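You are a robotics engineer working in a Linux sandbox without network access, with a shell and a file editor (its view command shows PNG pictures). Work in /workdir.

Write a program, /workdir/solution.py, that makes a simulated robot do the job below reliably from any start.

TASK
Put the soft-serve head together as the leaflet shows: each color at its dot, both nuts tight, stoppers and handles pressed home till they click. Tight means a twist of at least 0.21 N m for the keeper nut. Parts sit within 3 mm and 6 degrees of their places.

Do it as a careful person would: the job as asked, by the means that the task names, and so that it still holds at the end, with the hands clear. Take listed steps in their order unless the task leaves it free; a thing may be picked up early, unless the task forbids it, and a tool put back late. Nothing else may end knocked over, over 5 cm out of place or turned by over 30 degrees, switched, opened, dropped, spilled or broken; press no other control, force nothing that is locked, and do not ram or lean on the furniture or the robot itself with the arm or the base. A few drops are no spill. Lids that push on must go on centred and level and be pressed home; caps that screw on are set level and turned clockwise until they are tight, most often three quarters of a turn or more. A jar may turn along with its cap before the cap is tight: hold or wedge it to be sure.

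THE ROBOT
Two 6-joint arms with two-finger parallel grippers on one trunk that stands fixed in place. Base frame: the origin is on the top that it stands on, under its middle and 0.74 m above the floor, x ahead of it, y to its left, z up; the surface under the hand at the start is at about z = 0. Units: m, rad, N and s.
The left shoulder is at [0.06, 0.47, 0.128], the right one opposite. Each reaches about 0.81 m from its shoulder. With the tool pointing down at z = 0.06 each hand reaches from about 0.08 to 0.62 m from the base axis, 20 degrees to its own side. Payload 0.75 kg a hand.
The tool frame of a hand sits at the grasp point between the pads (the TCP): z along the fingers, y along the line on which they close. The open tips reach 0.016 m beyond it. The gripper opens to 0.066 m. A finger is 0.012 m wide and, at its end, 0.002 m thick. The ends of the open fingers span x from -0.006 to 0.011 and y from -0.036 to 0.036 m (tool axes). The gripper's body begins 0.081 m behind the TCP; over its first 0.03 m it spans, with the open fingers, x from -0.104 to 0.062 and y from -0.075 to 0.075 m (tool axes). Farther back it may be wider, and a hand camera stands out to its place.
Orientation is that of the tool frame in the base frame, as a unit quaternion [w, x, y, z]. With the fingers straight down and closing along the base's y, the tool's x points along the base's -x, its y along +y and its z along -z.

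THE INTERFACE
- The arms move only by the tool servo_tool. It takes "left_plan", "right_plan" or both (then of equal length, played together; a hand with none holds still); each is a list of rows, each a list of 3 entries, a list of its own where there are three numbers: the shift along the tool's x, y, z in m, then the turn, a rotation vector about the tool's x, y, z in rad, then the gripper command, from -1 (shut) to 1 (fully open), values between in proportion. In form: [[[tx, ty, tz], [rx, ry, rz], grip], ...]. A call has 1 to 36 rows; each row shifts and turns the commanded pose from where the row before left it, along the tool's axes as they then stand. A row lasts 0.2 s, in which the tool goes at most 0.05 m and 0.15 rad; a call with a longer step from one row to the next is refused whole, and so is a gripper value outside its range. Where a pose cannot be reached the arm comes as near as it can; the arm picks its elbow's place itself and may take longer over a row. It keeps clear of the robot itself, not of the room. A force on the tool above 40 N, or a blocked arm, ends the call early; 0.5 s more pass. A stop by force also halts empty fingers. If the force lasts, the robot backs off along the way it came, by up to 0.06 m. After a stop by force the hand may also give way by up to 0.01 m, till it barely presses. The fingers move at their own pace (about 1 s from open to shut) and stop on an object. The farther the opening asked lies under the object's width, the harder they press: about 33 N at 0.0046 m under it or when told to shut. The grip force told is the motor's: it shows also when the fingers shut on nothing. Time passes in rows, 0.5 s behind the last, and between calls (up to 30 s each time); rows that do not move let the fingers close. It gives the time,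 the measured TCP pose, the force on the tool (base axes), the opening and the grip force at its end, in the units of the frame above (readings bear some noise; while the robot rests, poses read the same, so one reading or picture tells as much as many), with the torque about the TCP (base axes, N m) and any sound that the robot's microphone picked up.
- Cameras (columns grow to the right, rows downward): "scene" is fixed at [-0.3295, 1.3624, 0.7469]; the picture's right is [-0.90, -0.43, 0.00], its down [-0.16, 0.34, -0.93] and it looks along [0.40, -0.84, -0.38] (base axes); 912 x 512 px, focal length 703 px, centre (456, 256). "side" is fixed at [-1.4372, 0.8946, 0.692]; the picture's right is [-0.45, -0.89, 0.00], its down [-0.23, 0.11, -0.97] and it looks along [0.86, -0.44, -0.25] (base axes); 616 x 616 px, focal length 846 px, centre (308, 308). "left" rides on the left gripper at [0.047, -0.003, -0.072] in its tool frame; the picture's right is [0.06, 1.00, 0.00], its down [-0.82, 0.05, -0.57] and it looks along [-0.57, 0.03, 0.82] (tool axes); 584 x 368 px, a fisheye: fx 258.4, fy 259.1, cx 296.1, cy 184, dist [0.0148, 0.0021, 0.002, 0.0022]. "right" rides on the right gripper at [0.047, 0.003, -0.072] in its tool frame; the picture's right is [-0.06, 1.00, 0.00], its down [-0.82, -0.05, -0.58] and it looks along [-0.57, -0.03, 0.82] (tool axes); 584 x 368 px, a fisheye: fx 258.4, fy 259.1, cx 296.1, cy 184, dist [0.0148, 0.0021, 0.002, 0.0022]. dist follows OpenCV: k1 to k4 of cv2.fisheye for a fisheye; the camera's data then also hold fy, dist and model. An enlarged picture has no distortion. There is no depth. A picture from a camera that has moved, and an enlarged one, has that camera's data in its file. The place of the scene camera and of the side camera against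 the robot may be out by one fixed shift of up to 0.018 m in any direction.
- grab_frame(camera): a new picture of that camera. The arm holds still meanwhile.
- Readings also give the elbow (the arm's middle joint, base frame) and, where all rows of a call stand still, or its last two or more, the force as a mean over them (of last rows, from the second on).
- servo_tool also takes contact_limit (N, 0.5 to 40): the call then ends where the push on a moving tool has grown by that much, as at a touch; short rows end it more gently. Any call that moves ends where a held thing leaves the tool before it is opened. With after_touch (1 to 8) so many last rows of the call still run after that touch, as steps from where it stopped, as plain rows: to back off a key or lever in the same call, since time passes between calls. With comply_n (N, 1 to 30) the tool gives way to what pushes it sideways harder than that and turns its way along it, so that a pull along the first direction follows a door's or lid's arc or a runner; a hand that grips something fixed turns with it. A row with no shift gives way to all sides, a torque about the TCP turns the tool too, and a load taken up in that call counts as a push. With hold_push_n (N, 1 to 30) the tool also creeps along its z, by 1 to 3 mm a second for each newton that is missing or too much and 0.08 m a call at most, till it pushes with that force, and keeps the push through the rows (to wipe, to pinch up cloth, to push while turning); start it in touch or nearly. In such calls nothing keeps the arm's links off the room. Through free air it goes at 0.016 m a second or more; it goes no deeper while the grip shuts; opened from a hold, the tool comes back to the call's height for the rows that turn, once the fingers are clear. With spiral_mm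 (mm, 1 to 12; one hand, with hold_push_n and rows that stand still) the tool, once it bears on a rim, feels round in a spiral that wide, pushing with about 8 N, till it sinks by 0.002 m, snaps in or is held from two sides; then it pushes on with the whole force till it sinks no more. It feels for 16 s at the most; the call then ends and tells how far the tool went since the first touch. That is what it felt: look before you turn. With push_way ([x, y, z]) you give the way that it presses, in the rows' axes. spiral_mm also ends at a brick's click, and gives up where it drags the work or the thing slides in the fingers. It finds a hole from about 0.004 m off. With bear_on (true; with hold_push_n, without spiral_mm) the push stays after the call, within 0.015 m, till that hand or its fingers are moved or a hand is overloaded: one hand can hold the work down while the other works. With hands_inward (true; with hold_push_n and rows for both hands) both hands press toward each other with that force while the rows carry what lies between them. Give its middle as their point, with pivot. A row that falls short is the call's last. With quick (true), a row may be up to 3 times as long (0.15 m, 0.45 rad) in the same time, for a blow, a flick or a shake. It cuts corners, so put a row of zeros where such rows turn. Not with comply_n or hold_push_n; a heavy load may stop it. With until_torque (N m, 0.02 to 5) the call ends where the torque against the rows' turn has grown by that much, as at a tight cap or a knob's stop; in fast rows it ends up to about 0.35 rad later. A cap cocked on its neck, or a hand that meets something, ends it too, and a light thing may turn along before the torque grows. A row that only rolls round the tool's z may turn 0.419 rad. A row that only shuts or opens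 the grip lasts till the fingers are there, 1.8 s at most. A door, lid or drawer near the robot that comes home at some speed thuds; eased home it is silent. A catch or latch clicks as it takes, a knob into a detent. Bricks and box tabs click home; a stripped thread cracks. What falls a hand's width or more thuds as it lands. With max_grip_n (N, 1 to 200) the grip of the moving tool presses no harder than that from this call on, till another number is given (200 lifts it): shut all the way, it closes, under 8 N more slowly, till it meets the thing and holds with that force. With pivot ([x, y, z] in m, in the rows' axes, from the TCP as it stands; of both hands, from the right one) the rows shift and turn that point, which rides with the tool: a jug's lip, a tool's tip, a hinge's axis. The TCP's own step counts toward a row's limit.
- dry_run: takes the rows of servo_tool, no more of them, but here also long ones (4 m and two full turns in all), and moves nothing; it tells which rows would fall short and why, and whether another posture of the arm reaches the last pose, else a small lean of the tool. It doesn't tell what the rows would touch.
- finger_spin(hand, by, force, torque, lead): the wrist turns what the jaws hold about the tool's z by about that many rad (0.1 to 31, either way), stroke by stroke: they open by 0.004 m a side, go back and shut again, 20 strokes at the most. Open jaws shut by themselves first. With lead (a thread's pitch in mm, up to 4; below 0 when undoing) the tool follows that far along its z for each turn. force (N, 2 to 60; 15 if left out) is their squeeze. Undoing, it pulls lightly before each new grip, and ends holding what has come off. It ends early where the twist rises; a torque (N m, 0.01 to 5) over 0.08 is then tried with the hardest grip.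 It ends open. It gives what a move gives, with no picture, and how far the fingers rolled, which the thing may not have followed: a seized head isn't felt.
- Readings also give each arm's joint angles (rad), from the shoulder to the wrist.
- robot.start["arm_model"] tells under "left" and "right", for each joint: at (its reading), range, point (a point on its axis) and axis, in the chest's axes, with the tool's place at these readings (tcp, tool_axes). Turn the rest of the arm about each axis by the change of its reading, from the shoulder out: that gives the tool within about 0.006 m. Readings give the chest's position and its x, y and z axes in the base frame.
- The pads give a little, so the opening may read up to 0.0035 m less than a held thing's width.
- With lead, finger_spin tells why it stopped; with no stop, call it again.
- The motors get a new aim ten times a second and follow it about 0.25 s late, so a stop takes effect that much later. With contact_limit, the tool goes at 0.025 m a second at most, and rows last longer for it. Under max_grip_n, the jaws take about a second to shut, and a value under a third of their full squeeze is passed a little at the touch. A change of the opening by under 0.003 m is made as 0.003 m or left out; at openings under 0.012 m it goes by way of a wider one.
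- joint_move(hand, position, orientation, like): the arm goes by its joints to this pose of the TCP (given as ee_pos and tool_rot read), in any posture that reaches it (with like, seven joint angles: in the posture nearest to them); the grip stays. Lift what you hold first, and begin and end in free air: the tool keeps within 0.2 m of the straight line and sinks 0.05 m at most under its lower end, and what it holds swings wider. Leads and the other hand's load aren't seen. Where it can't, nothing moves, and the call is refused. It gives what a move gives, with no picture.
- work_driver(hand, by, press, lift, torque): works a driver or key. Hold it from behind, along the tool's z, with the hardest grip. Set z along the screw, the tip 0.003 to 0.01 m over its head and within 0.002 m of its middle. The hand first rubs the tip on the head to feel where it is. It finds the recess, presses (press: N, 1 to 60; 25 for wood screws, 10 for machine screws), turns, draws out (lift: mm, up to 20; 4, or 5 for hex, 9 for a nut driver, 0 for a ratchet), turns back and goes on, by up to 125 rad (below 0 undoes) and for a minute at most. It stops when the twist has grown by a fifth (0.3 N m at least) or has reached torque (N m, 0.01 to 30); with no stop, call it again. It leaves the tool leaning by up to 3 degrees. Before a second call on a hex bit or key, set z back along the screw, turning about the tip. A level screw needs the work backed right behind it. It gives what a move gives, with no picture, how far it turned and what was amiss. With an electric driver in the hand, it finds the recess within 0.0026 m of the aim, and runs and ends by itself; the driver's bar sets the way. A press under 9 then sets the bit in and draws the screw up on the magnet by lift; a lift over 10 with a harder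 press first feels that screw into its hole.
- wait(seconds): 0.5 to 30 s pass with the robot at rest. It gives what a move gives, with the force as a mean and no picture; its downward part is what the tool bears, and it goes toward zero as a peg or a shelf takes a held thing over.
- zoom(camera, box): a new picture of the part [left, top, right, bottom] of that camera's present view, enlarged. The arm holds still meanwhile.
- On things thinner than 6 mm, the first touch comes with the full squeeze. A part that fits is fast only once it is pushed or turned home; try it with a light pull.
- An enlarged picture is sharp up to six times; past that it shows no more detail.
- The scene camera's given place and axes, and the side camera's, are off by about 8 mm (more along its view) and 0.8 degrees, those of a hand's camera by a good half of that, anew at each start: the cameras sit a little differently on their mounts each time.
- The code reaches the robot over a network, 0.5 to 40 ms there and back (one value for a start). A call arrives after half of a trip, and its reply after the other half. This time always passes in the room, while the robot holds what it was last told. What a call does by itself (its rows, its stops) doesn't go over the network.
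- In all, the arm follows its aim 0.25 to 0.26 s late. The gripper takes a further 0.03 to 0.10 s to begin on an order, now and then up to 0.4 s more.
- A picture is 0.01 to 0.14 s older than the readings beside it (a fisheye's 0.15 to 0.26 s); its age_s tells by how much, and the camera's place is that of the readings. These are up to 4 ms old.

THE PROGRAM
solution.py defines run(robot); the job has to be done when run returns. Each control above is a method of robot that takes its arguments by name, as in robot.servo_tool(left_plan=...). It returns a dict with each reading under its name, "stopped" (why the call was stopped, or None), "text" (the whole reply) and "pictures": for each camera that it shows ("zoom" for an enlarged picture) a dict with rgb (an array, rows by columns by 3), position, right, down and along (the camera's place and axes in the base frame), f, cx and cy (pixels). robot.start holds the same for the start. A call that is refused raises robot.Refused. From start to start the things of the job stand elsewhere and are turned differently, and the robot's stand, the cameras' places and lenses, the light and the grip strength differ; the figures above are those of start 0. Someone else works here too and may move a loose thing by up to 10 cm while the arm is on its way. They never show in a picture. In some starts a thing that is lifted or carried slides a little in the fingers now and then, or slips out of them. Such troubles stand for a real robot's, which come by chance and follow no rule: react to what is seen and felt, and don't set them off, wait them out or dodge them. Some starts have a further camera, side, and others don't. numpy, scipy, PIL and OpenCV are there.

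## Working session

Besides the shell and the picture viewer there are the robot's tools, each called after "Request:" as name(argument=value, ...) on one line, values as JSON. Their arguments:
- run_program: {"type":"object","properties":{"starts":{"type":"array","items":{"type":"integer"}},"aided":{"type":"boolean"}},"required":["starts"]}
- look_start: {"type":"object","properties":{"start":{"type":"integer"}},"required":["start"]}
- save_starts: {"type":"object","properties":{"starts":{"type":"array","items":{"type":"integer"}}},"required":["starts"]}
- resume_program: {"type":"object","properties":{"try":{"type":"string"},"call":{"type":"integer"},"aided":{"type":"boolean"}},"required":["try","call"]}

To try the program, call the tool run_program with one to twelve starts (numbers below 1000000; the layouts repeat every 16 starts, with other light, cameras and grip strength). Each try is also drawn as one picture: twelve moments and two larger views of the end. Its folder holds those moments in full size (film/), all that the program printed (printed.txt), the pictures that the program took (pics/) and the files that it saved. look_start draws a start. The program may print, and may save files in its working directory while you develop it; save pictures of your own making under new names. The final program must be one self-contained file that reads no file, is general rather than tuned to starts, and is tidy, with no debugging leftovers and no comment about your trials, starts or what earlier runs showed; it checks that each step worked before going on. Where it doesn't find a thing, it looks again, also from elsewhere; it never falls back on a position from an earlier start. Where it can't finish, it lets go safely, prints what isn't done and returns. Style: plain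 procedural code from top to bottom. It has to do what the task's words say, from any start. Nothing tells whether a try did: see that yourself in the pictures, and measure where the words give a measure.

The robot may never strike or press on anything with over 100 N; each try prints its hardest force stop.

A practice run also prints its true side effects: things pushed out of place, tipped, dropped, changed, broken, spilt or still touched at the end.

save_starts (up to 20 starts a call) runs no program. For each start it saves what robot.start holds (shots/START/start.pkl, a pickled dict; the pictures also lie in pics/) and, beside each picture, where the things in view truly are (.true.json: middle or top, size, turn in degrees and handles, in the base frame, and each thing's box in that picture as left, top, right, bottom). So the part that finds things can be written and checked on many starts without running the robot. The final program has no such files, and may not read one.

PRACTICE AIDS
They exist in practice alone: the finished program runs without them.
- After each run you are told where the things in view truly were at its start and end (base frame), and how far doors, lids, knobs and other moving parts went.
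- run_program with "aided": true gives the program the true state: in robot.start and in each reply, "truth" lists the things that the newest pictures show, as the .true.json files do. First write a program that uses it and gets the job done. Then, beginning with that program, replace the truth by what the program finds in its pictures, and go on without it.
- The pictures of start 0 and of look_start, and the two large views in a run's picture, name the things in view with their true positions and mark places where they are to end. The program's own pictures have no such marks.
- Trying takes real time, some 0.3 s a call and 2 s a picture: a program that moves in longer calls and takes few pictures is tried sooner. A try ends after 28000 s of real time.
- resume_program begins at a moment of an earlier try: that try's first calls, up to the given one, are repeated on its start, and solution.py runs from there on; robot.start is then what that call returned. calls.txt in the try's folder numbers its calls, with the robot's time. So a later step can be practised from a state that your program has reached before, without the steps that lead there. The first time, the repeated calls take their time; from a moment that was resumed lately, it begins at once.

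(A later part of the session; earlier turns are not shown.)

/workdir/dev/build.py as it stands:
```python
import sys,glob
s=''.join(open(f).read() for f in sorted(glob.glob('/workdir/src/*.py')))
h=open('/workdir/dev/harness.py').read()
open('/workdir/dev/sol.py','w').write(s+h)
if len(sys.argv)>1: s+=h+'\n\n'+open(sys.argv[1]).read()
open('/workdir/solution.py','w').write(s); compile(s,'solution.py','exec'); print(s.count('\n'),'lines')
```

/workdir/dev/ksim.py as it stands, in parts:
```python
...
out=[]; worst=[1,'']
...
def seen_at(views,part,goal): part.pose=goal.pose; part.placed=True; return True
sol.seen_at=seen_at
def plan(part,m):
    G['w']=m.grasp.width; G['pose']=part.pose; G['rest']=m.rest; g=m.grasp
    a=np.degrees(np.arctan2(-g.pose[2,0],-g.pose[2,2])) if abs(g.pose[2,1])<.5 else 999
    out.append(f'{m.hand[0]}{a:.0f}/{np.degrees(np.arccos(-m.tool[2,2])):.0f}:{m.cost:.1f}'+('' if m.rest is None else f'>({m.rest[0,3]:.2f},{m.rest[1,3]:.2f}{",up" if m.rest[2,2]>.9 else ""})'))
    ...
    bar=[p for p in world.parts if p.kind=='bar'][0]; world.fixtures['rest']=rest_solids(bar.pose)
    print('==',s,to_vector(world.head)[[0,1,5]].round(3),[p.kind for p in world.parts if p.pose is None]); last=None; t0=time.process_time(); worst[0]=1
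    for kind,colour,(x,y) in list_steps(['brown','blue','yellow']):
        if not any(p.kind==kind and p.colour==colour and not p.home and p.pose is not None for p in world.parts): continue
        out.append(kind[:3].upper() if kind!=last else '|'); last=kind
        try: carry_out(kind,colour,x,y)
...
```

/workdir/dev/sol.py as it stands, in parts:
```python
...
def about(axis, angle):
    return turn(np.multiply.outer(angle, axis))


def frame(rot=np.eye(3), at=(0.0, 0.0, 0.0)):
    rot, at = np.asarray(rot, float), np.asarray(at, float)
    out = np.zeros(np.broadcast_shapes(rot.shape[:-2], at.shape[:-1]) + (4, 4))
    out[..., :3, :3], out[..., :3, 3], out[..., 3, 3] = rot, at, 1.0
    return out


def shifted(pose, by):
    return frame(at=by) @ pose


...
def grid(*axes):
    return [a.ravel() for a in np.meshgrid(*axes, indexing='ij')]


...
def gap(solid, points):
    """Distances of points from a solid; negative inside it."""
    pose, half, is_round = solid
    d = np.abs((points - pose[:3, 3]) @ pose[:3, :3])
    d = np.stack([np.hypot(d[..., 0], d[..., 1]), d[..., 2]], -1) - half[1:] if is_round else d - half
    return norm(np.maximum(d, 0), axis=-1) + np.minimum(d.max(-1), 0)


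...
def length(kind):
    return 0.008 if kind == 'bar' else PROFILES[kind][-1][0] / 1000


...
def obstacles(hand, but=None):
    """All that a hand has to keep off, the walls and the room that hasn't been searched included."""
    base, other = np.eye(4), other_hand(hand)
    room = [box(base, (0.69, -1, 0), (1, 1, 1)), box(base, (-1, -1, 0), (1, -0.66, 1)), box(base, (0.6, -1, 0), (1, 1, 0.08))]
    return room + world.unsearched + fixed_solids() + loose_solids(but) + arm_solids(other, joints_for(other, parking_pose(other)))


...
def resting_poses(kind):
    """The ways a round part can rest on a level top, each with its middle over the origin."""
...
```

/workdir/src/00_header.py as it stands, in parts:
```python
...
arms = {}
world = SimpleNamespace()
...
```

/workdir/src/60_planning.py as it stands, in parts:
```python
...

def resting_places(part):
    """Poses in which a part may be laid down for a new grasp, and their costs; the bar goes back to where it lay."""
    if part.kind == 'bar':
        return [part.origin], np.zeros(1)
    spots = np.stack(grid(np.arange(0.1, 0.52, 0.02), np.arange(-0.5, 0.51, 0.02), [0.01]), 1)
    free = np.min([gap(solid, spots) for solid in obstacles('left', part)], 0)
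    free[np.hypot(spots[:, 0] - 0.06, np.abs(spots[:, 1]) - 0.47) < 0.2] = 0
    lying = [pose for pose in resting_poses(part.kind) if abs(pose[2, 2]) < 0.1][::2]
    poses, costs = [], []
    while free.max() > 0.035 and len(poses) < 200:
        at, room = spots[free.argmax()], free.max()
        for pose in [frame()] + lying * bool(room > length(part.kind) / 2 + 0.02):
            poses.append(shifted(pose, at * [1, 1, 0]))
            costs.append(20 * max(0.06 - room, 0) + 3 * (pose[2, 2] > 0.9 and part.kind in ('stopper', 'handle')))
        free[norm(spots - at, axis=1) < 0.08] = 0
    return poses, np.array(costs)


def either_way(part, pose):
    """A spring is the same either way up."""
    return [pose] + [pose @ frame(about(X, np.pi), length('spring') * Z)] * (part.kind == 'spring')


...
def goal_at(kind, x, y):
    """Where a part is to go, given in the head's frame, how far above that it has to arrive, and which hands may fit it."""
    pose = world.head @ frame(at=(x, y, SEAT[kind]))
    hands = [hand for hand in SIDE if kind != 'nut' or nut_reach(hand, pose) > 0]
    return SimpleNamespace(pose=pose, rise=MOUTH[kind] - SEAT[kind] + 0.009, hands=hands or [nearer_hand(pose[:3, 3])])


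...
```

```bash
cat /tmp/a.txt /tmp/b.txt
```

```text
== 32 [ 0.333 -0.001 -0.003] []
   STO r90/0:3.2>(0.09,-0.28) r45/45:2.2 | r60/30:2.3 VAL l25/25:0.3 | l15/15:0.1 | l15/15:0.1 SPR l25/24:0.6 | l15/15:0.4 | l0/1:0.1 BAR r27/27:0.8 NUT r0/3:0.8>(0.12,0.04,up) l0/0:0.2 !! nut black the nut is upside down, for it meets no thread call 0 !! nut black the part cannot be put there as it is held call 0 !! nut black the part cannot be put there as it is held call 0 !! nut black the part cannot be put there as it is held call 0 !! nut black the part cannot be put there as it is held call 0 !! nut black the part cannot be put there as it is held call 0 !! nut black the part cannot be put there as it is held call 0 !! nut black the part cannot be put there as it is held call 0 !! nut black the part cannot be put there as it is held call 0 !! nut black the part cannot be put there as it is held call 0 !! nut black the part cannot be put there as it is held call 0 !! nut black the part cannot be put there as it is held call 0 !! nut black the part cannot be put there as it is held call 0 FAIL | r0/3:0.2 !! nut black the nut is upside down, for it meets no thread call 0 !! nut black the part cannot be put there as it is held call 0 !! nut black the part cannot be put there as it  cpu 92 clear 11
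== 33 [ 0.333  0.099 -0.004] []
   STO l-90/9:3.9>(0.40,0.49) l60/30:2.3 | r52/38:3.2 VAL l15/15:0.1 | l15/15:0.1 | l15/15:0.1 SPR l15/15:0.7 | l0/0:0.1 | l0/1:0.1 BAR l0/0:0.2 NUT r0/3:0.8>(0.16,-0.04,up) l0/0:0.2 !! nut black the nut is upside down, for it meets no thread call 0 !! nut black the part cannot be put there as it is held call 0 !! nut black the part cannot be put there as it is held call 0 !! nut black the part cannot be put there as it is held call 0 !! nut black the part cannot be put there as it is held call 0 !! nut black the part cannot be put there as it is held call 0 !! nut black the part cannot be put there as it is held call 0 !! nut black the part cannot be put there as it is held call 0 !! nut black the part cannot be put there as it is held call 0 !! nut black the part cannot be put there as it is held call 0 !! nut black the part cannot be put there as it is held call 0 !! nut black the part cannot be put there as it is held call 0 !! nut black the part cannot be put there as it is held call 0 FAIL | r15/12:0.9 !! nut black the nut is upside down, for it meets no thread call 0 !! nut black the part cannot be put there as it is held call 0 !! nut black the part cannot be put there as it i cpu 101 clear 9
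== 35 [0.322 0.002 0.001] []
   STO r45/45:2.5 | r-90/0:3.1>(0.38,-0.49) r60/30:2.1 VAL l25/25:0.3 | l15/15:0.1 | l15/15:0.1 SPR r15/30:0.6 | r25/26:0.5 | l0/0:0.2 BAR r10/10:0.2 NUT r0/3:0.8>(0.10,0.06,up) l0/0:0.2 !! nut black the nut is upside down, for it meets no thread call 0 !! nut black the part cannot be put there as it is held call 0 !! nut black the part cannot be put there as it is held call 0 !! nut black the part cannot be put there as it is held call 0 !! nut black the part cannot be put there as it is held call 0 !! nut black the part cannot be put there as it is held call 0 !! nut black the part cannot be put there as it is held call 0 !! nut black the part cannot be put there as it is held call 0 !! nut black the part cannot be put there as it is held call 0 !! nut black the part cannot be put there as it is held call 0 !! nut black the part cannot be put there as it is held call 0 !! nut black the part cannot be put there as it is held call 0 !! nut black the part cannot be put there as it is held call 0 FAIL | r0/2:0.3 !! nut black the nut is upside down, for it meets no thread call 0 !! nut black the part cannot be put there as it is held call 0 !! nut black the part cannot be put there as it cpu 113 clear 4
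== 37 [0.332 0.101 0.002] []
   STO r75/15:4.3>(0.17,-0.18) r52/38:2.6 | r45/48:1.8 VAL l15/15:0.1 | l15/15:0.1 | l15/15:0.1 SPR r35/36:0.8 | l0/0:0.3 | l0/1:0.1 BAR l0/0:0.2 NUT r0/2:0.8>(0.12,-0.06,up) l0/0:0.2 !! nut black the nut is upside down, for it meets no thread call 0 !! nut black the part cannot be put there as it is held call 0 !! nut black the part cannot be put there as it is held call 0 !! nut black the part cannot be put there as it is held call 0 !! nut black the part cannot be put there as it is held call 0 !! nut black the part cannot be put there as it is held call 0 !! nut black the part cannot be put there as it is held call 0 !! nut black the part cannot be put there as it is held call 0 !! nut black the part cannot be put there as it is held call 0 !! nut black the part cannot be put there as it is held call 0 !! nut black the part cannot be put there as it is held call 0 !! nut black the part cannot be put there as it is held call 0 !! nut black the part cannot be put there as it is held call 0 FAIL | r15/13:0.9 !! nut black the nut is upside down, for it meets no thread call 0 !! nut black the part cannot be put there as it is held call 0 !! nut black the part cannot be put there as it  cpu 63 clear 9
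== 38 [0.279 0.052 0.001] []
   STO r52/38:2.2 | r60/30:2.2 VAL l15/15:0.1 | l15/15:0.1 | l15/15:0.1 SPR l15/32:0.5 | l0/0:0.1 | l60/31:1.6 BAR l0/0:0.1 NUT l15/15:1.1 !! nut black the nut is upside down, for it meets no thread call 0 !! nut black the part cannot be put there as it is held call 0 !! nut black the part cannot be put there as it is held call 0 !! nut black the part cannot be put there as it is held call 0 !! nut black the part cannot be put there as it is held call 0 !! nut black the part cannot be put there as it is held call 0 !! nut black the part cannot be put there as it is held call 0 !! nut black the part cannot be put there as it is held call 0 !! nut black the part cannot be put there as it is held call 0 !! nut black the part cannot be put there as it is held call 0 !! nut black the part cannot be put there as it is held call 0 !! nut black the part cannot be put there as it is held call 0 !! nut black the part cannot be put there as it is held call 0 !! nut black the part cannot be put there as it is held call 0 FAIL | r0/2:0.2 !! nut black the nut is upside down, for it meets no thread call 0 !! nut black the part cannot be put there as it is held call 0 !! nut black the part cannot be  cpu 74 clear 6
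== 40 [ 0.279 -0.047 -0.001] []
   STO r60/31:1.7 | r90/0:2.2>(0.09,-0.22) r60/30:1.6 VAL l25/25:0.6 | l15/15:0.2 | l15/15:0.1 SPR r-60/31:1.7 | l15/15:0.4 | r0/1:0.3 BAR l20/20:0.9 NUT r45/45:1.8>(0.10,-0.08,up) l0/0:0.2 !! nut black the nut is upside down, for it meets no thread call 0 !! nut black the part cannot be put there as it is held call 0 !! nut black the part cannot be put there as it is held call 0 !! nut black the part cannot be put there as it is held call 0 !! nut black the part cannot be put there as it is held call 0 !! nut black the part cannot be put there as it is held call 0 !! nut black the part cannot be put there as it is held call 0 !! nut black the part cannot be put there as it is held call 0 !! nut black the part cannot be put there as it is held call 0 !! nut black the part cannot be put there as it is held call 0 !! nut black the part cannot be put there as it is held call 0 !! nut black the part cannot be put there as it is held call 0 !! nut black the part cannot be put there as it is held call 0 FAIL | r0/3:0.1 !! nut black the nut is upside down, for it meets no thread call 0 !! nut black the part cannot be put there as it is held call 0 !! nut black the part cannot be put there as cpu 77 clear 8
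== 41 [ 0.329 -0.048  0.011] []
   STO r60/31:2.3 | r60/30:2.9 VAL l35/35:0.7 | l25/25:0.3 | l15/15:0.1 SPR l35/35:1.1 | l25/25:0.6 | l15/14:0.3 BAR r0/0:0.1 NUT r0/0:0.8>(0.14,0.06,up) l0/0:0.2 !! nut black the nut is upside down, for it meets no thread call 0 !! nut black the part cannot be put there as it is held call 0 !! nut black the part cannot be put there as it is held call 0 !! nut black the part cannot be put there as it is held call 0 !! nut black the part cannot be put there as it is held call 0 !! nut black the part cannot be put there as it is held call 0 !! nut black the part cannot be put there as it is held call 0 !! nut black the part cannot be put there as it is held call 0 !! nut black the part cannot be put there as it is held call 0 !! nut black the part cannot be put there as it is held call 0 !! nut black the part cannot be put there as it is held call 0 !! nut black the part cannot be put there as it is held call 0 !! nut black the part cannot be put there as it is held call 0 FAIL | r0/1:0.5 !! nut black the nut is upside down, for it meets no thread call 0 !! nut black the part cannot be put there as it is held call 0 !! nut black the part cannot be put there as it is held call 0 !! nut b cpu 75 clear 8
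== 42 [ 0.274 -0.05  -0.003] []
   STO r60/30:4.2 | r999/0:5.7>(0.08,0.12) l60/30:2.8 VAL l35/35:0.7 | l25/25:0.3 | l15/15:0.1 SPR l-60/31:1.9 | l15/15:0.3 | l0/0:0.3 BAR r0/0:0.1 NUT r-15/14:0.9>(0.10,0.10,up) l0/0:0.2 !! nut black the nut is upside down, for it meets no thread call 0 !! nut black the part cannot be put there as it is held call 0 !! nut black the part cannot be put there as it is held call 0 !! nut black the part cannot be put there as it is held call 0 !! nut black the part cannot be put there as it is held call 0 !! nut black the part cannot be put there as it is held call 0 !! nut black the part cannot be put there as it is held call 0 !! nut black the part cannot be put there as it is held call 0 !! nut black the part cannot be put there as it is held call 0 !! nut black the part cannot be put there as it is held call 0 !! nut black the part cannot be put there as it is held call 0 !! nut black the part cannot be put there as it is held call 0 !! nut black the part cannot be put there as it is held call 0 FAIL | r0/31:0.4 !! nut black the nut is upside down, for it meets no thread call 0 !! nut black the part cannot be put there as it is held call 0 !! nut black the part cannot be put there as  cpu 116 clear 12
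== 43 [0.28  0.005 0.006] []
   STO r999/26:6.1>(0.09,-0.20) l60/30:2.2 | r90/0:3.5>(0.09,-0.20) l60/30:2.2 VAL l15/15:0.2 | l15/15:0.1 | l15/15:0.1 SPR l15/14:0.3 | l52/38:1.8 | l60/30:1.4 BAR l0/0:0.2 NUT r15/14:1.1>(0.10,0.16,up) l0/0:0.2 !! nut black the nut is upside down, for it meets no thread call 0 !! nut black the part cannot be put there as it is held call 0 !! nut black the part cannot be put there as it is held call 0 !! nut black the part cannot be put there as it is held call 0 !! nut black the part cannot be put there as it is held call 0 !! nut black the part cannot be put there as it is held call 0 !! nut black the part cannot be put there as it is held call 0 !! nut black the part cannot be put there as it is held call 0 !! nut black the part cannot be put there as it is held call 0 !! nut black the part cannot be put there as it is held call 0 !! nut black the part cannot be put there as it is held call 0 !! nut black the part cannot be put there as it is held call 0 !! nut black the part cannot be put there as it is held call 0 FAIL | r0/0:0.3 !! nut black the nut is upside down, for it meets no thread call 0 !! nut black the part cannot be put there as it is held call 0 !! nut black the part cpu 110 clear 9
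== 44 [ 0.328 -0.1    0.006] []
   STO r60/41:2.1 | r999/13:5.3>(0.15,-0.30) r60/30:1.9 VAL l45/45:1.2 | l35/35:0.7 | l25/25:0.2 SPR r0/1:0.1 | r15/13:0.3 | l52/38:1.5 BAR r20/25:2.9 NUT r0/3:0.8 !! nut black the nut is upside down, for it meets no thread call 0 !! nut black the part cannot be put there as it is held call 0 !! nut black the part cannot be put there as it is held call 0 !! nut black the part cannot be put there as it is held call 0 !! nut black the part cannot be put there as it is held call 0 !! nut black the part cannot be put there as it is held call 0 !! nut black the part cannot be put there as it is held call 0 !! nut black the part cannot be put there as it is held call 0 !! nut black the part cannot be put there as it is held call 0 !! nut black the part cannot be put there as it is held call 0 !! nut black the part cannot be put there as it is held call 0 !! nut black the part cannot be put there as it is held call 0 !! nut black the part cannot be put there as it is held call 0 !! nut black the part cannot be put there as it is held call 0 FAIL | r0/3:0.3 !! nut black the nut is upside down, for it meets no thread call 0 !! nut black the part cannot be put there as it is held call 0 !! nut  cpu 71 clear 5
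== 46 [ 0.333  0.001 -0.008] []
   STO r60/30:2.8 | r60/30:2.4 VAL l25/25:0.3 | l15/15:0.1 | l15/15:0.1 SPR l25/26:0.6 | r15/15:0.2 | l0/1:0.1 BAR l10/10:0.2 NUT r0/0:0.8>(0.12,0.02,up) l0/0:0.3 !! nut black the nut is upside down, for it meets no thread call 0 !! nut black the part cannot be put there as it is held call 0 !! nut black the part cannot be put there as it is held call 0 !! nut black the part cannot be put there as it is held call 0 !! nut black the part cannot be put there as it is held call 0 !! nut black the part cannot be put there as it is held call 0 !! nut black the part cannot be put there as it is held call 0 !! nut black the part cannot be put there as it is held call 0 !! nut black the part cannot be put there as it is held call 0 !! nut black the part cannot be put there as it is held call 0 !! nut black the part cannot be put there as it is held call 0 !! nut black the part cannot be put there as it is held call 0 !! nut black the part cannot be put there as it is held call 0 FAIL | r0/0:0.4 !! nut black the nut is upside down, for it meets no thread call 0 !! nut black the part cannot be put there as it is held call 0 !! nut black the part cannot be put there as it is held call 0 !! nut b cpu 83 clear 12
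== 47 [0.332 0.    0.002] []
   STO r60/30:3.2 | r0/0:0.3 VAL l25/25:0.3 | l15/15:0.1 | l15/15:0.1 SPR r15/16:0.2 | l45/44:1.6 | l15/15:0.5 BAR l0/16:1.7 NUT r0/2:0.8>(0.14,0.00,up) l0/0:0.2 !! nut black the nut is upside down, for it meets no thread call 0 !! nut black the part cannot be put there as it is held call 0 !! nut black the part cannot be put there as it is held call 0 !! nut black the part cannot be put there as it is held call 0 !! nut black the part cannot be put there as it is held call 0 !! nut black the part cannot be put there as it is held call 0 !! nut black the part cannot be put there as it is held call 0 !! nut black the part cannot be put there as it is held call 0 !! nut black the part cannot be put there as it is held call 0 !! nut black the part cannot be put there as it is held call 0 !! nut black the part cannot be put there as it is held call 0 !! nut black the part cannot be put there as it is held call 0 !! nut black the part cannot be put there as it is held call 0 FAIL | r0/2:0.2 !! nut black the nut is upside down, for it meets no thread call 0 !! nut black the part cannot be put there as it is held call 0 !! nut black the part cannot be put there as it is held call 0 !! nut bl cpu 60 clear 11
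== 4 [ 0.331 -0.001  0.003] []
   STO r-90/0:2.8>(0.36,-0.49) r45/45:2.0 | r60/35:1.9 VAL l25/25:0.3 | l15/15:0.1 | l15/15:0.1 SPR r35/35:1.2 | l15/14:0.3 | l0/2:0.1 BAR r10/10:0.2 NUT r15/13:0.9>(0.10,0.12,up) l0/0:0.2 !! nut black the nut is upside down, for it meets no thread call 0 !! nut black the part cannot be put there as it is held call 0 !! nut black the part cannot be put there as it is held call 0 !! nut black the part cannot be put there as it is held call 0 !! nut black the part cannot be put there as it is held call 0 !! nut black the part cannot be put there as it is held call 0 !! nut black the part cannot be put there as it is held call 0 !! nut black the part cannot be put there as it is held call 0 !! nut black the part cannot be put there as it is held call 0 !! nut black the part cannot be put there as it is held call 0 !! nut black the part cannot be put there as it is held call 0 !! nut black the part cannot be put there as it is held call 0 !! nut black the part cannot be put there as it is held call 0 FAIL | r0/2:0.4 !! nut black the nut is upside down, for it meets no thread call 0 !! nut black the part cannot be put there as it is held call 0 !! nut black the part cannot be put there as  cpu 85 clear 11
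== 7 [ 0.324 -0.003 -0.001] []
   STO r45/45:2.8 | r60/30:2.2 VAL l25/25:0.3 | l15/15:0.1 | l15/15:0.1 SPR r15/15:0.2 | l15/15:0.3 | l0/0:0.1 BAR l10/10:0.2 NUT r15/15:0.9>(0.10,0.12,up) l0/0:0.2 !! nut black the nut is upside down, for it meets no thread call 0 !! nut black the part cannot be put there as it is held call 0 !! nut black the part cannot be put there as it is held call 0 !! nut black the part cannot be put there as it is held call 0 !! nut black the part cannot be put there as it is held call 0 !! nut black the part cannot be put there as it is held call 0 !! nut black the part cannot be put there as it is held call 0 !! nut black the part cannot be put there as it is held call 0 !! nut black the part cannot be put there as it is held call 0 !! nut black the part cannot be put there as it is held call 0 !! nut black the part cannot be put there as it is held call 0 !! nut black the part cannot be put there as it is held call 0 !! nut black the part cannot be put there as it is held call 0 FAIL | r0/1:0.3 !! nut black the nut is upside down, for it meets no thread call 0 !! nut black the part cannot be put there as it is held call 0 !! nut black the part cannot be put there as it is held call 0 !! nut cpu 68 clear 13
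== 2 [0.274 0.05  0.001] []
   STO r90/0:2.9>(0.32,-0.50) r45/45:2.0 | r45/45:2.3 VAL l15/15:0.1 | l15/15:0.1 | l15/15:0.1 SPR l0/1:0.2 | l0/1:0.1 | l15/15:0.4 BAR l20/20:0.5 NUT r0/2:0.9>(0.10,-0.10,up) l0/0:0.4 !! nut black the nut is upside down, for it meets no thread call 0 !! nut black the part cannot be put there as it is held call 0 !! nut black the part cannot be put there as it is held call 0 !! nut black the part cannot be put there as it is held call 0 !! nut black the part cannot be put there as it is held call 0 !! nut black the part cannot be put there as it is held call 0 !! nut black the part cannot be put there as it is held call 0 !! nut black the part cannot be put there as it is held call 0 !! nut black the part cannot be put there as it is held call 0 !! nut black the part cannot be put there as it is held call 0 !! nut black the part cannot be put there as it is held call 0 !! nut black the part cannot be put there as it is held call 0 !! nut black the part cannot be put there as it is held call 0 FAIL | r0/1:0.2 !! nut black the nut is upside down, for it meets no thread call 0 !! nut black the part cannot be put there as it is held call 0 !! nut black the part cannot be put there as it i cpu 94 clear 13
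== 13 [ 0.329  0.05  -0.001] []
   STO r52/39:1.5 | r15/15:0.4 VAL l15/15:0.1 | l15/15:0.1 | l15/15:0.1 SPR l45/45:1.9 | l0/1:0.2 | l45/44:1.6 BAR l0/1:0.2 NUT l15/15:0.8 !! nut black the nut is upside down, for it meets no thread call 0 !! nut black the part cannot be put there as it is held call 0 !! nut black the part cannot be put there as it is held call 0 !! nut black the part cannot be put there as it is held call 0 !! nut black the part cannot be put there as it is held call 0 !! nut black the part cannot be put there as it is held call 0 !! nut black the part cannot be put there as it is held call 0 !! nut black the part cannot be put there as it is held call 0 !! nut black the part cannot be put there as it is held call 0 !! nut black the part cannot be put there as it is held call 0 !! nut black the part cannot be put there as it is held call 0 !! nut black the part cannot be put there as it is held call 0 !! nut black the part cannot be put there as it is held call 0 !! nut black the part cannot be put there as it is held call 0 FAIL | r0/0:0.2 !! nut black the nut is upside down, for it meets no thread call 0 !! nut black the part cannot be put there as it is held call 0 !! nut black the part cannot be  cpu 49 clear 11
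```

```bash
cd /workdir; cat > dev/sub.py <<'E'
def sub(p,a,b,n=1):
    p='/workdir/src/'+p if '/' not in p else p
    s=open(p).read(); assert s.count(a)>=1,(p,a); assert n==0 or s.count(a)==n,(p,a,s.count(a)); open(p,'w').write(s.replace(a,b))
def between(p,a,b,new):
    p='/workdir/src/'+p if '/' not in p else p
    s=open(p).read(); i=s.index(a); j=s.index(b,i+1) if b else len(s); open(p,'w').write(s[:i]+new+s[j:])
E
PYTHONPATH=dev python3 - <<'E'
from sub import *
between('60_planning.py','def resting_places','def either_way','''def resting_places(part):
    """Poses in which a part may be laid down for a new grasp, and their costs; the bar goes back to where it lay."""
    if part.kind == 'bar':
        return [part.origin], np.zeros(1)
    spots = np.stack(grid(np.arange(0.1, 0.52, 0.02), np.arange(-0.5, 0.51, 0.02), [0.01]), 1)
    free = np.min([gap(solid, spots) for solid in obstacles('left', part)], 0)
    free[np.hypot(spots[:, 0] - 0.06, np.abs(spots[:, 1]) - 0.47) < 0.2] = 0
    lying = [pose for pose in resting_poses(part.kind) if abs(pose[2, 2]) < 0.1][::2]
    standing = resting_poses(part.kind)[:2 if part.kind == 'nut' else 1]
    poses, costs = [], []
    while free.max() > 0.035 and len(poses) < 200:
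        at, room = spots[free.argmax()], free.max()
        for pose in standing + lying * bool(room > length(part.kind) / 2 + 0.02):
            poses.append(shifted(pose, at * [1, 1, 0]))
            costs.append(20 * max(0.06 - room, 0) + 3 * (pose[2, 2] > 0.9 and part.kind in ('stopper', 'handle')))
        free[norm(spots - at, axis=1) < 0.08] = 0
    return poses, np.array(costs)


''')
sub('dev/ksim.py','sol.seen_at=seen_at\n','''sol.seen_at=seen_at
_sink=sol.sink; sol.sink=lambda hand,pose,*a: _sink(hand,shifted(pose,.007*Z),*a)+.007 if arms[hand].part.kind=='nut' and pose[2,3]>.1 else _sink(hand,pose,*a)
FLIP=len(sys.argv)>2
''')
sub('dev/ksim.py',"    print('==',s,","    if FLIP:\n        for p in world.parts:\n            if p.kind=='nut' and p.pose[2,2]>.9 and p.pose[2,3]<.003: p.pose=p.pose@frame(about(X,np.pi),.02*Z)\n    print('==',s,")
sub('dev/ksim.py',"[:1200]","[:420]")
sub('dev/ksim.py',"        out.append(kind[:3]","        if order.index(kind)<4 and os.environ.get('LATE'):\n            p=[p for p in world.parts if p.kind==kind and p.colour==colour and not p.home][0]; p.pose=goal_at(kind,x,y).pose; p.home=True; continue\n        out.append(kind[:3]")
sub('dev/ksim.py',"G={}","G={}; order=['stopper','valve','spring','bar','nut','handle']")
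E
python3 dev/build.py exp/full.py; cd dev; export LATE=1; python3 ksim.py "[(22,s) for s in (32,33,35,37,38,40,41,42)]" f > /tmp/a.txt 2>&1 & python3 ksim.py "[(22,s) for s in (43,44,46,47)]+[(21,4),(21,7),(11,2),(11,13)]" f > /tmp/b.txt 2>&1; wait; cat /tmp/a.txt /tmp/b.txt | cut -c1-450
```

```text
2038 lines
== 32 [ 0.333 -0.001 -0.003] []
   NUT r0/3:0.8>(0.12,0.04,up) l0/0:0.2 | r135/42:11.5>(0.43,-0.41) r-45/45:2.0>(0.10,-0.26,up) r0/0:0.2 HAN r60/28:1.7 | r60/27:1.8 | r-110/22:2.3>(0.07,-0.14) r45/42:1.0 cpu 45 clear 11
== 33 [ 0.333  0.099 -0.004] []
   NUT r0/3:0.8>(0.16,-0.04,up) l0/0:0.2 | r135/42:12.5>(0.42,-0.49) r-90/0:9.6>(0.12,-0.19) r-45/45:3.4>(0.16,-0.12,up) l15/15:0.8 HAN r-90/4:1.6>(0.17,-0.15) r52/35:1.0 | r90/3:1.5>(0.31,-0.48) r45/42:0.9 | r-90/28:4.3>(0.37,-0.44) r45/42:1.0 cpu 88 clear 9
== 35 [0.322 0.002 0.001] []
   NUT r135/46:11.6>(0.17,-0.17) r-45/45:2.1>(0.10,0.16,up) l0/0:0.2 | r135/43:11.5>(0.40,-0.49) r90/0:9.6>(0.21,-0.35) r52/39:2.3>(0.10,-0.12,up) r0/0:0.2 HAN r90/19:3.4>(0.11,-0.23) r45/42:0.9 | r60/31:2.8 | r135/49:3.6>(0.27,-0.22) r45/42:1.1 cpu 105 clear 12
== 37 [0.332 0.101 0.002] []
   NUT r0/2:0.9>(0.10,0.10,up) l0/0:0.2 | r135/43:11.5>(0.44,-0.49) r90/0:9.6>(0.18,-0.27) r45/45:2.5>(0.10,0.10,up) l0/0:0.7 HAN r52/34:1.1 | r52/46:1.3 | r45/42:1.1 cpu 44 clear 5
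== 38 [0.279 0.052 0.001] []
   NUT l135/46:11.4>(0.09,0.19) l-45/45:1.7>(0.10,0.20,up) l0/0:0.2 | r135/43:11.4>(0.17,-0.29) r45/45:2.0>(0.44,-0.42,up) r0/0:0.2 HAN r35/35:0.5 | r25/25:0.3 | r15/15:0.1 cpu 48 clear 17
== 40 [ 0.279 -0.047 -0.001] []
   NUT r45/45:1.8>(0.10,-0.08,up) l0/0:0.2 | r135/47:11.1>(0.50,-0.39) r45/46:1.7>(0.10,-0.08,up) r0/0:0.1 HAN r60/28:1.6 | r45/43:1.0 | r52/40:1.2 cpu 48 clear 9
/workdir/dev/ksim.py:32: RuntimeWarning: invalid value encountered in arccos
  out.append(f'{m.hand[0]}{a:.0f}/{np.degrees(np.arccos(-m.tool[2,2])):.0f}:{m.cost:.1f}'+('' if m.rest is None else f'>({m.rest[0,3]:.2f},{m.rest[1,3]:.2f}{",up" if m.rest[2,2]>.9 else ""})'))
== 41 [ 0.329 -0.048  0.011] []
   NUT r0/0:0.8>(0.14,0.06,up) l0/0:0.2 | r135/46:11.5>(0.11,-0.11) r-90/nan:9.6>(0.10,-0.09) r-45/45:2.4>(0.10,-0.22,up) r0/0:0.2 HAN r-90/10:2.1>(0.37,-0.48) r45/42:1.0 | r45/41:1.1 | r45/40:1.1 cpu 53 clear 8
== 42 [ 0.274 -0.05  -0.003] []
   NUT r-15/14:0.9>(0.10,0.10,up) l0/0:0.2 | r0/31:0.4 HAN r90/6:2.1>(0.09,-0.25) r45/42:1.0 | r45/42:1.1 | r-110/8:2.1>(0.13,0.08) l45/42:1.2 cpu 51 clear 12
== 43 [0.28  0.005 0.006] []
   NUT r15/14:1.1>(0.10,0.16,up) l0/0:0.2 | r0/0:0.3 HAN r90/10:1.8>(0.09,-0.19) r45/42:1.0 | r60/27:1.1 | r-75/21:4.1>(0.09,0.19) l45/42:1.0 cpu 44 clear 9
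== 44 [ 0.328 -0.1    0.006] []
   NUT r0/3:0.8 | r0/3:0.3 HAN r90/10:1.6>(0.07,-0.16) r45/42:1.0 | r60/27:1.8 | r90/3:2.4>(0.11,-0.06) r60/27:1.2 cpu 43 clear 5
== 46 [ 0.333  0.001 -0.008] []
   NUT r0/0:0.9>(0.10,-0.10,up) l0/0:0.3 | r135/45:12.3>(0.11,-0.11) r-45/45:2.1>(0.10,-0.20,up) r0/0:0.2 HAN r90/10:1.8>(0.17,-0.25) r45/42:0.9 | r52/34:1.6 | r60/31:2.1 cpu 55 clear 18
== 47 [0.332 0.    0.002] []
   NUT r135/47:11.8>(0.11,-0.20) r45/45:2.1>(0.10,0.16,up) l0/0:0.2 | r135/43:11.5>(0.50,-0.43) r-45/45:2.0>(0.10,-0.20,up) r0/0:0.2 HAN r75/15:1.9>(0.09,-0.23) r45/42:0.9 | r15/15:0.1 | r45/42:1.1 cpu 57 clear 11
== 4 [ 0.331 -0.001  0.003] []
   NUT r15/13:0.9>(0.10,0.12,up) l0/0:0.2 | r0/2:0.4 HAN r90/10:2.1>(0.09,-0.25) r45/42:0.9 | r90/3:1.8>(0.09,-0.17) r52/35:1.0 | r45/42:1.0 cpu 42 clear 7
== 7 [ 0.324 -0.003 -0.001] []
   NUT r15/15:0.9>(0.10,0.12,up) l0/0:0.2 | r0/1:0.3 HAN r60/27:1.2 | r52/45:1.5 | r52/32:1.2 cpu 15 clear 14
== 2 [0.274 0.05  0.001] []
   NUT r135/45:11.5>(0.45,-0.49) r45/45:2.3>(0.16,0.18,up) l0/0:0.2 | r135/46:11.4>(0.49,-0.43) r-45/45:2.0>(0.36,-0.42,up) r0/0:0.2 HAN r35/35:0.5 | r45/42:0.9 | r52/35:1.0 cpu 44 clear 13
== 13 [ 0.329  0.05  -0.001] []
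   NUT r135/45:11.3>(0.32,-0.49) r-90/0:9.6>(0.10,-0.19) r45/46:2.6>(0.12,-0.04,up) l0/0:0.2 | r0/0:0.2 HAN r90/6:2.0>(0.17,-0.21) r45/42:0.8 | r45/42:1.6 | r45/32:0.9 cpu 61 clear 16
```

```bash
cd /workdir && ls && wc -l src/*.py && ls runs | tail -15
```

```text
dev
exp
pics
runs
shots
show_truth.py
solution.py
src
src_bak3
src_bak4
src_bak5
src_bak6
start0
view
   95 src/00_header.py
  117 src/10_geometry.py
  178 src/15_solids.py
  167 src/20_motion.py
  247 src/30_camera.py
  331 src/40_measuring.py
  118 src/45_finding.py
  118 src/50_looking.py
  135 src/60_planning.py
  183 src/70_handling.py
  125 src/75_fitting.py
  133 src/80_start.py
 1947 total
021_start7
021_start8
021_start9
022_start32
022_start33
022_start35
022_start37
022_start38
022_start40
022_start41
022_start42
022_start43
022_start44
022_start46
022_start47
# Notes (persist across compaction / restarts; files >40MB vanish on restart)
Leaflet order: 2 stoppers (rear ledge) -> 3 valves (at dots; brown +y, blue mid, yellow -y) -> 3 springs on stems -> bar -> 2 nuts -> 3 handles.
Head frame: origin on table under middle bore, x to rear. top z=.110, block x+-.028,y+-.112, bores y=0,+-.048 r=.0144; ledge z=.100 to x=.066, holes (.048,+-.062) r=.0063;
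 posts y=+-.098 shoulder z=.142, stud top .164; dots on front face z=.0887; block bottom .035.
Arm: commands persist (rows relative to last command). Error = const joint offsets + camera mount (resid .2mm). Friction hysteresis ~1mm horiz, 3mm z; 2-3 corrections give ~.6mm.
Zoom of hand cam = pinhole 584x584 crop, box must lie in picture. Runs are parallel, about real time. Layout = start%16 (hand start poses vary).
Source in src/*.py, `python3 dev/build.py [experiment.py]` concatenates to solution.py (experiment adds dev/harness.py).
```

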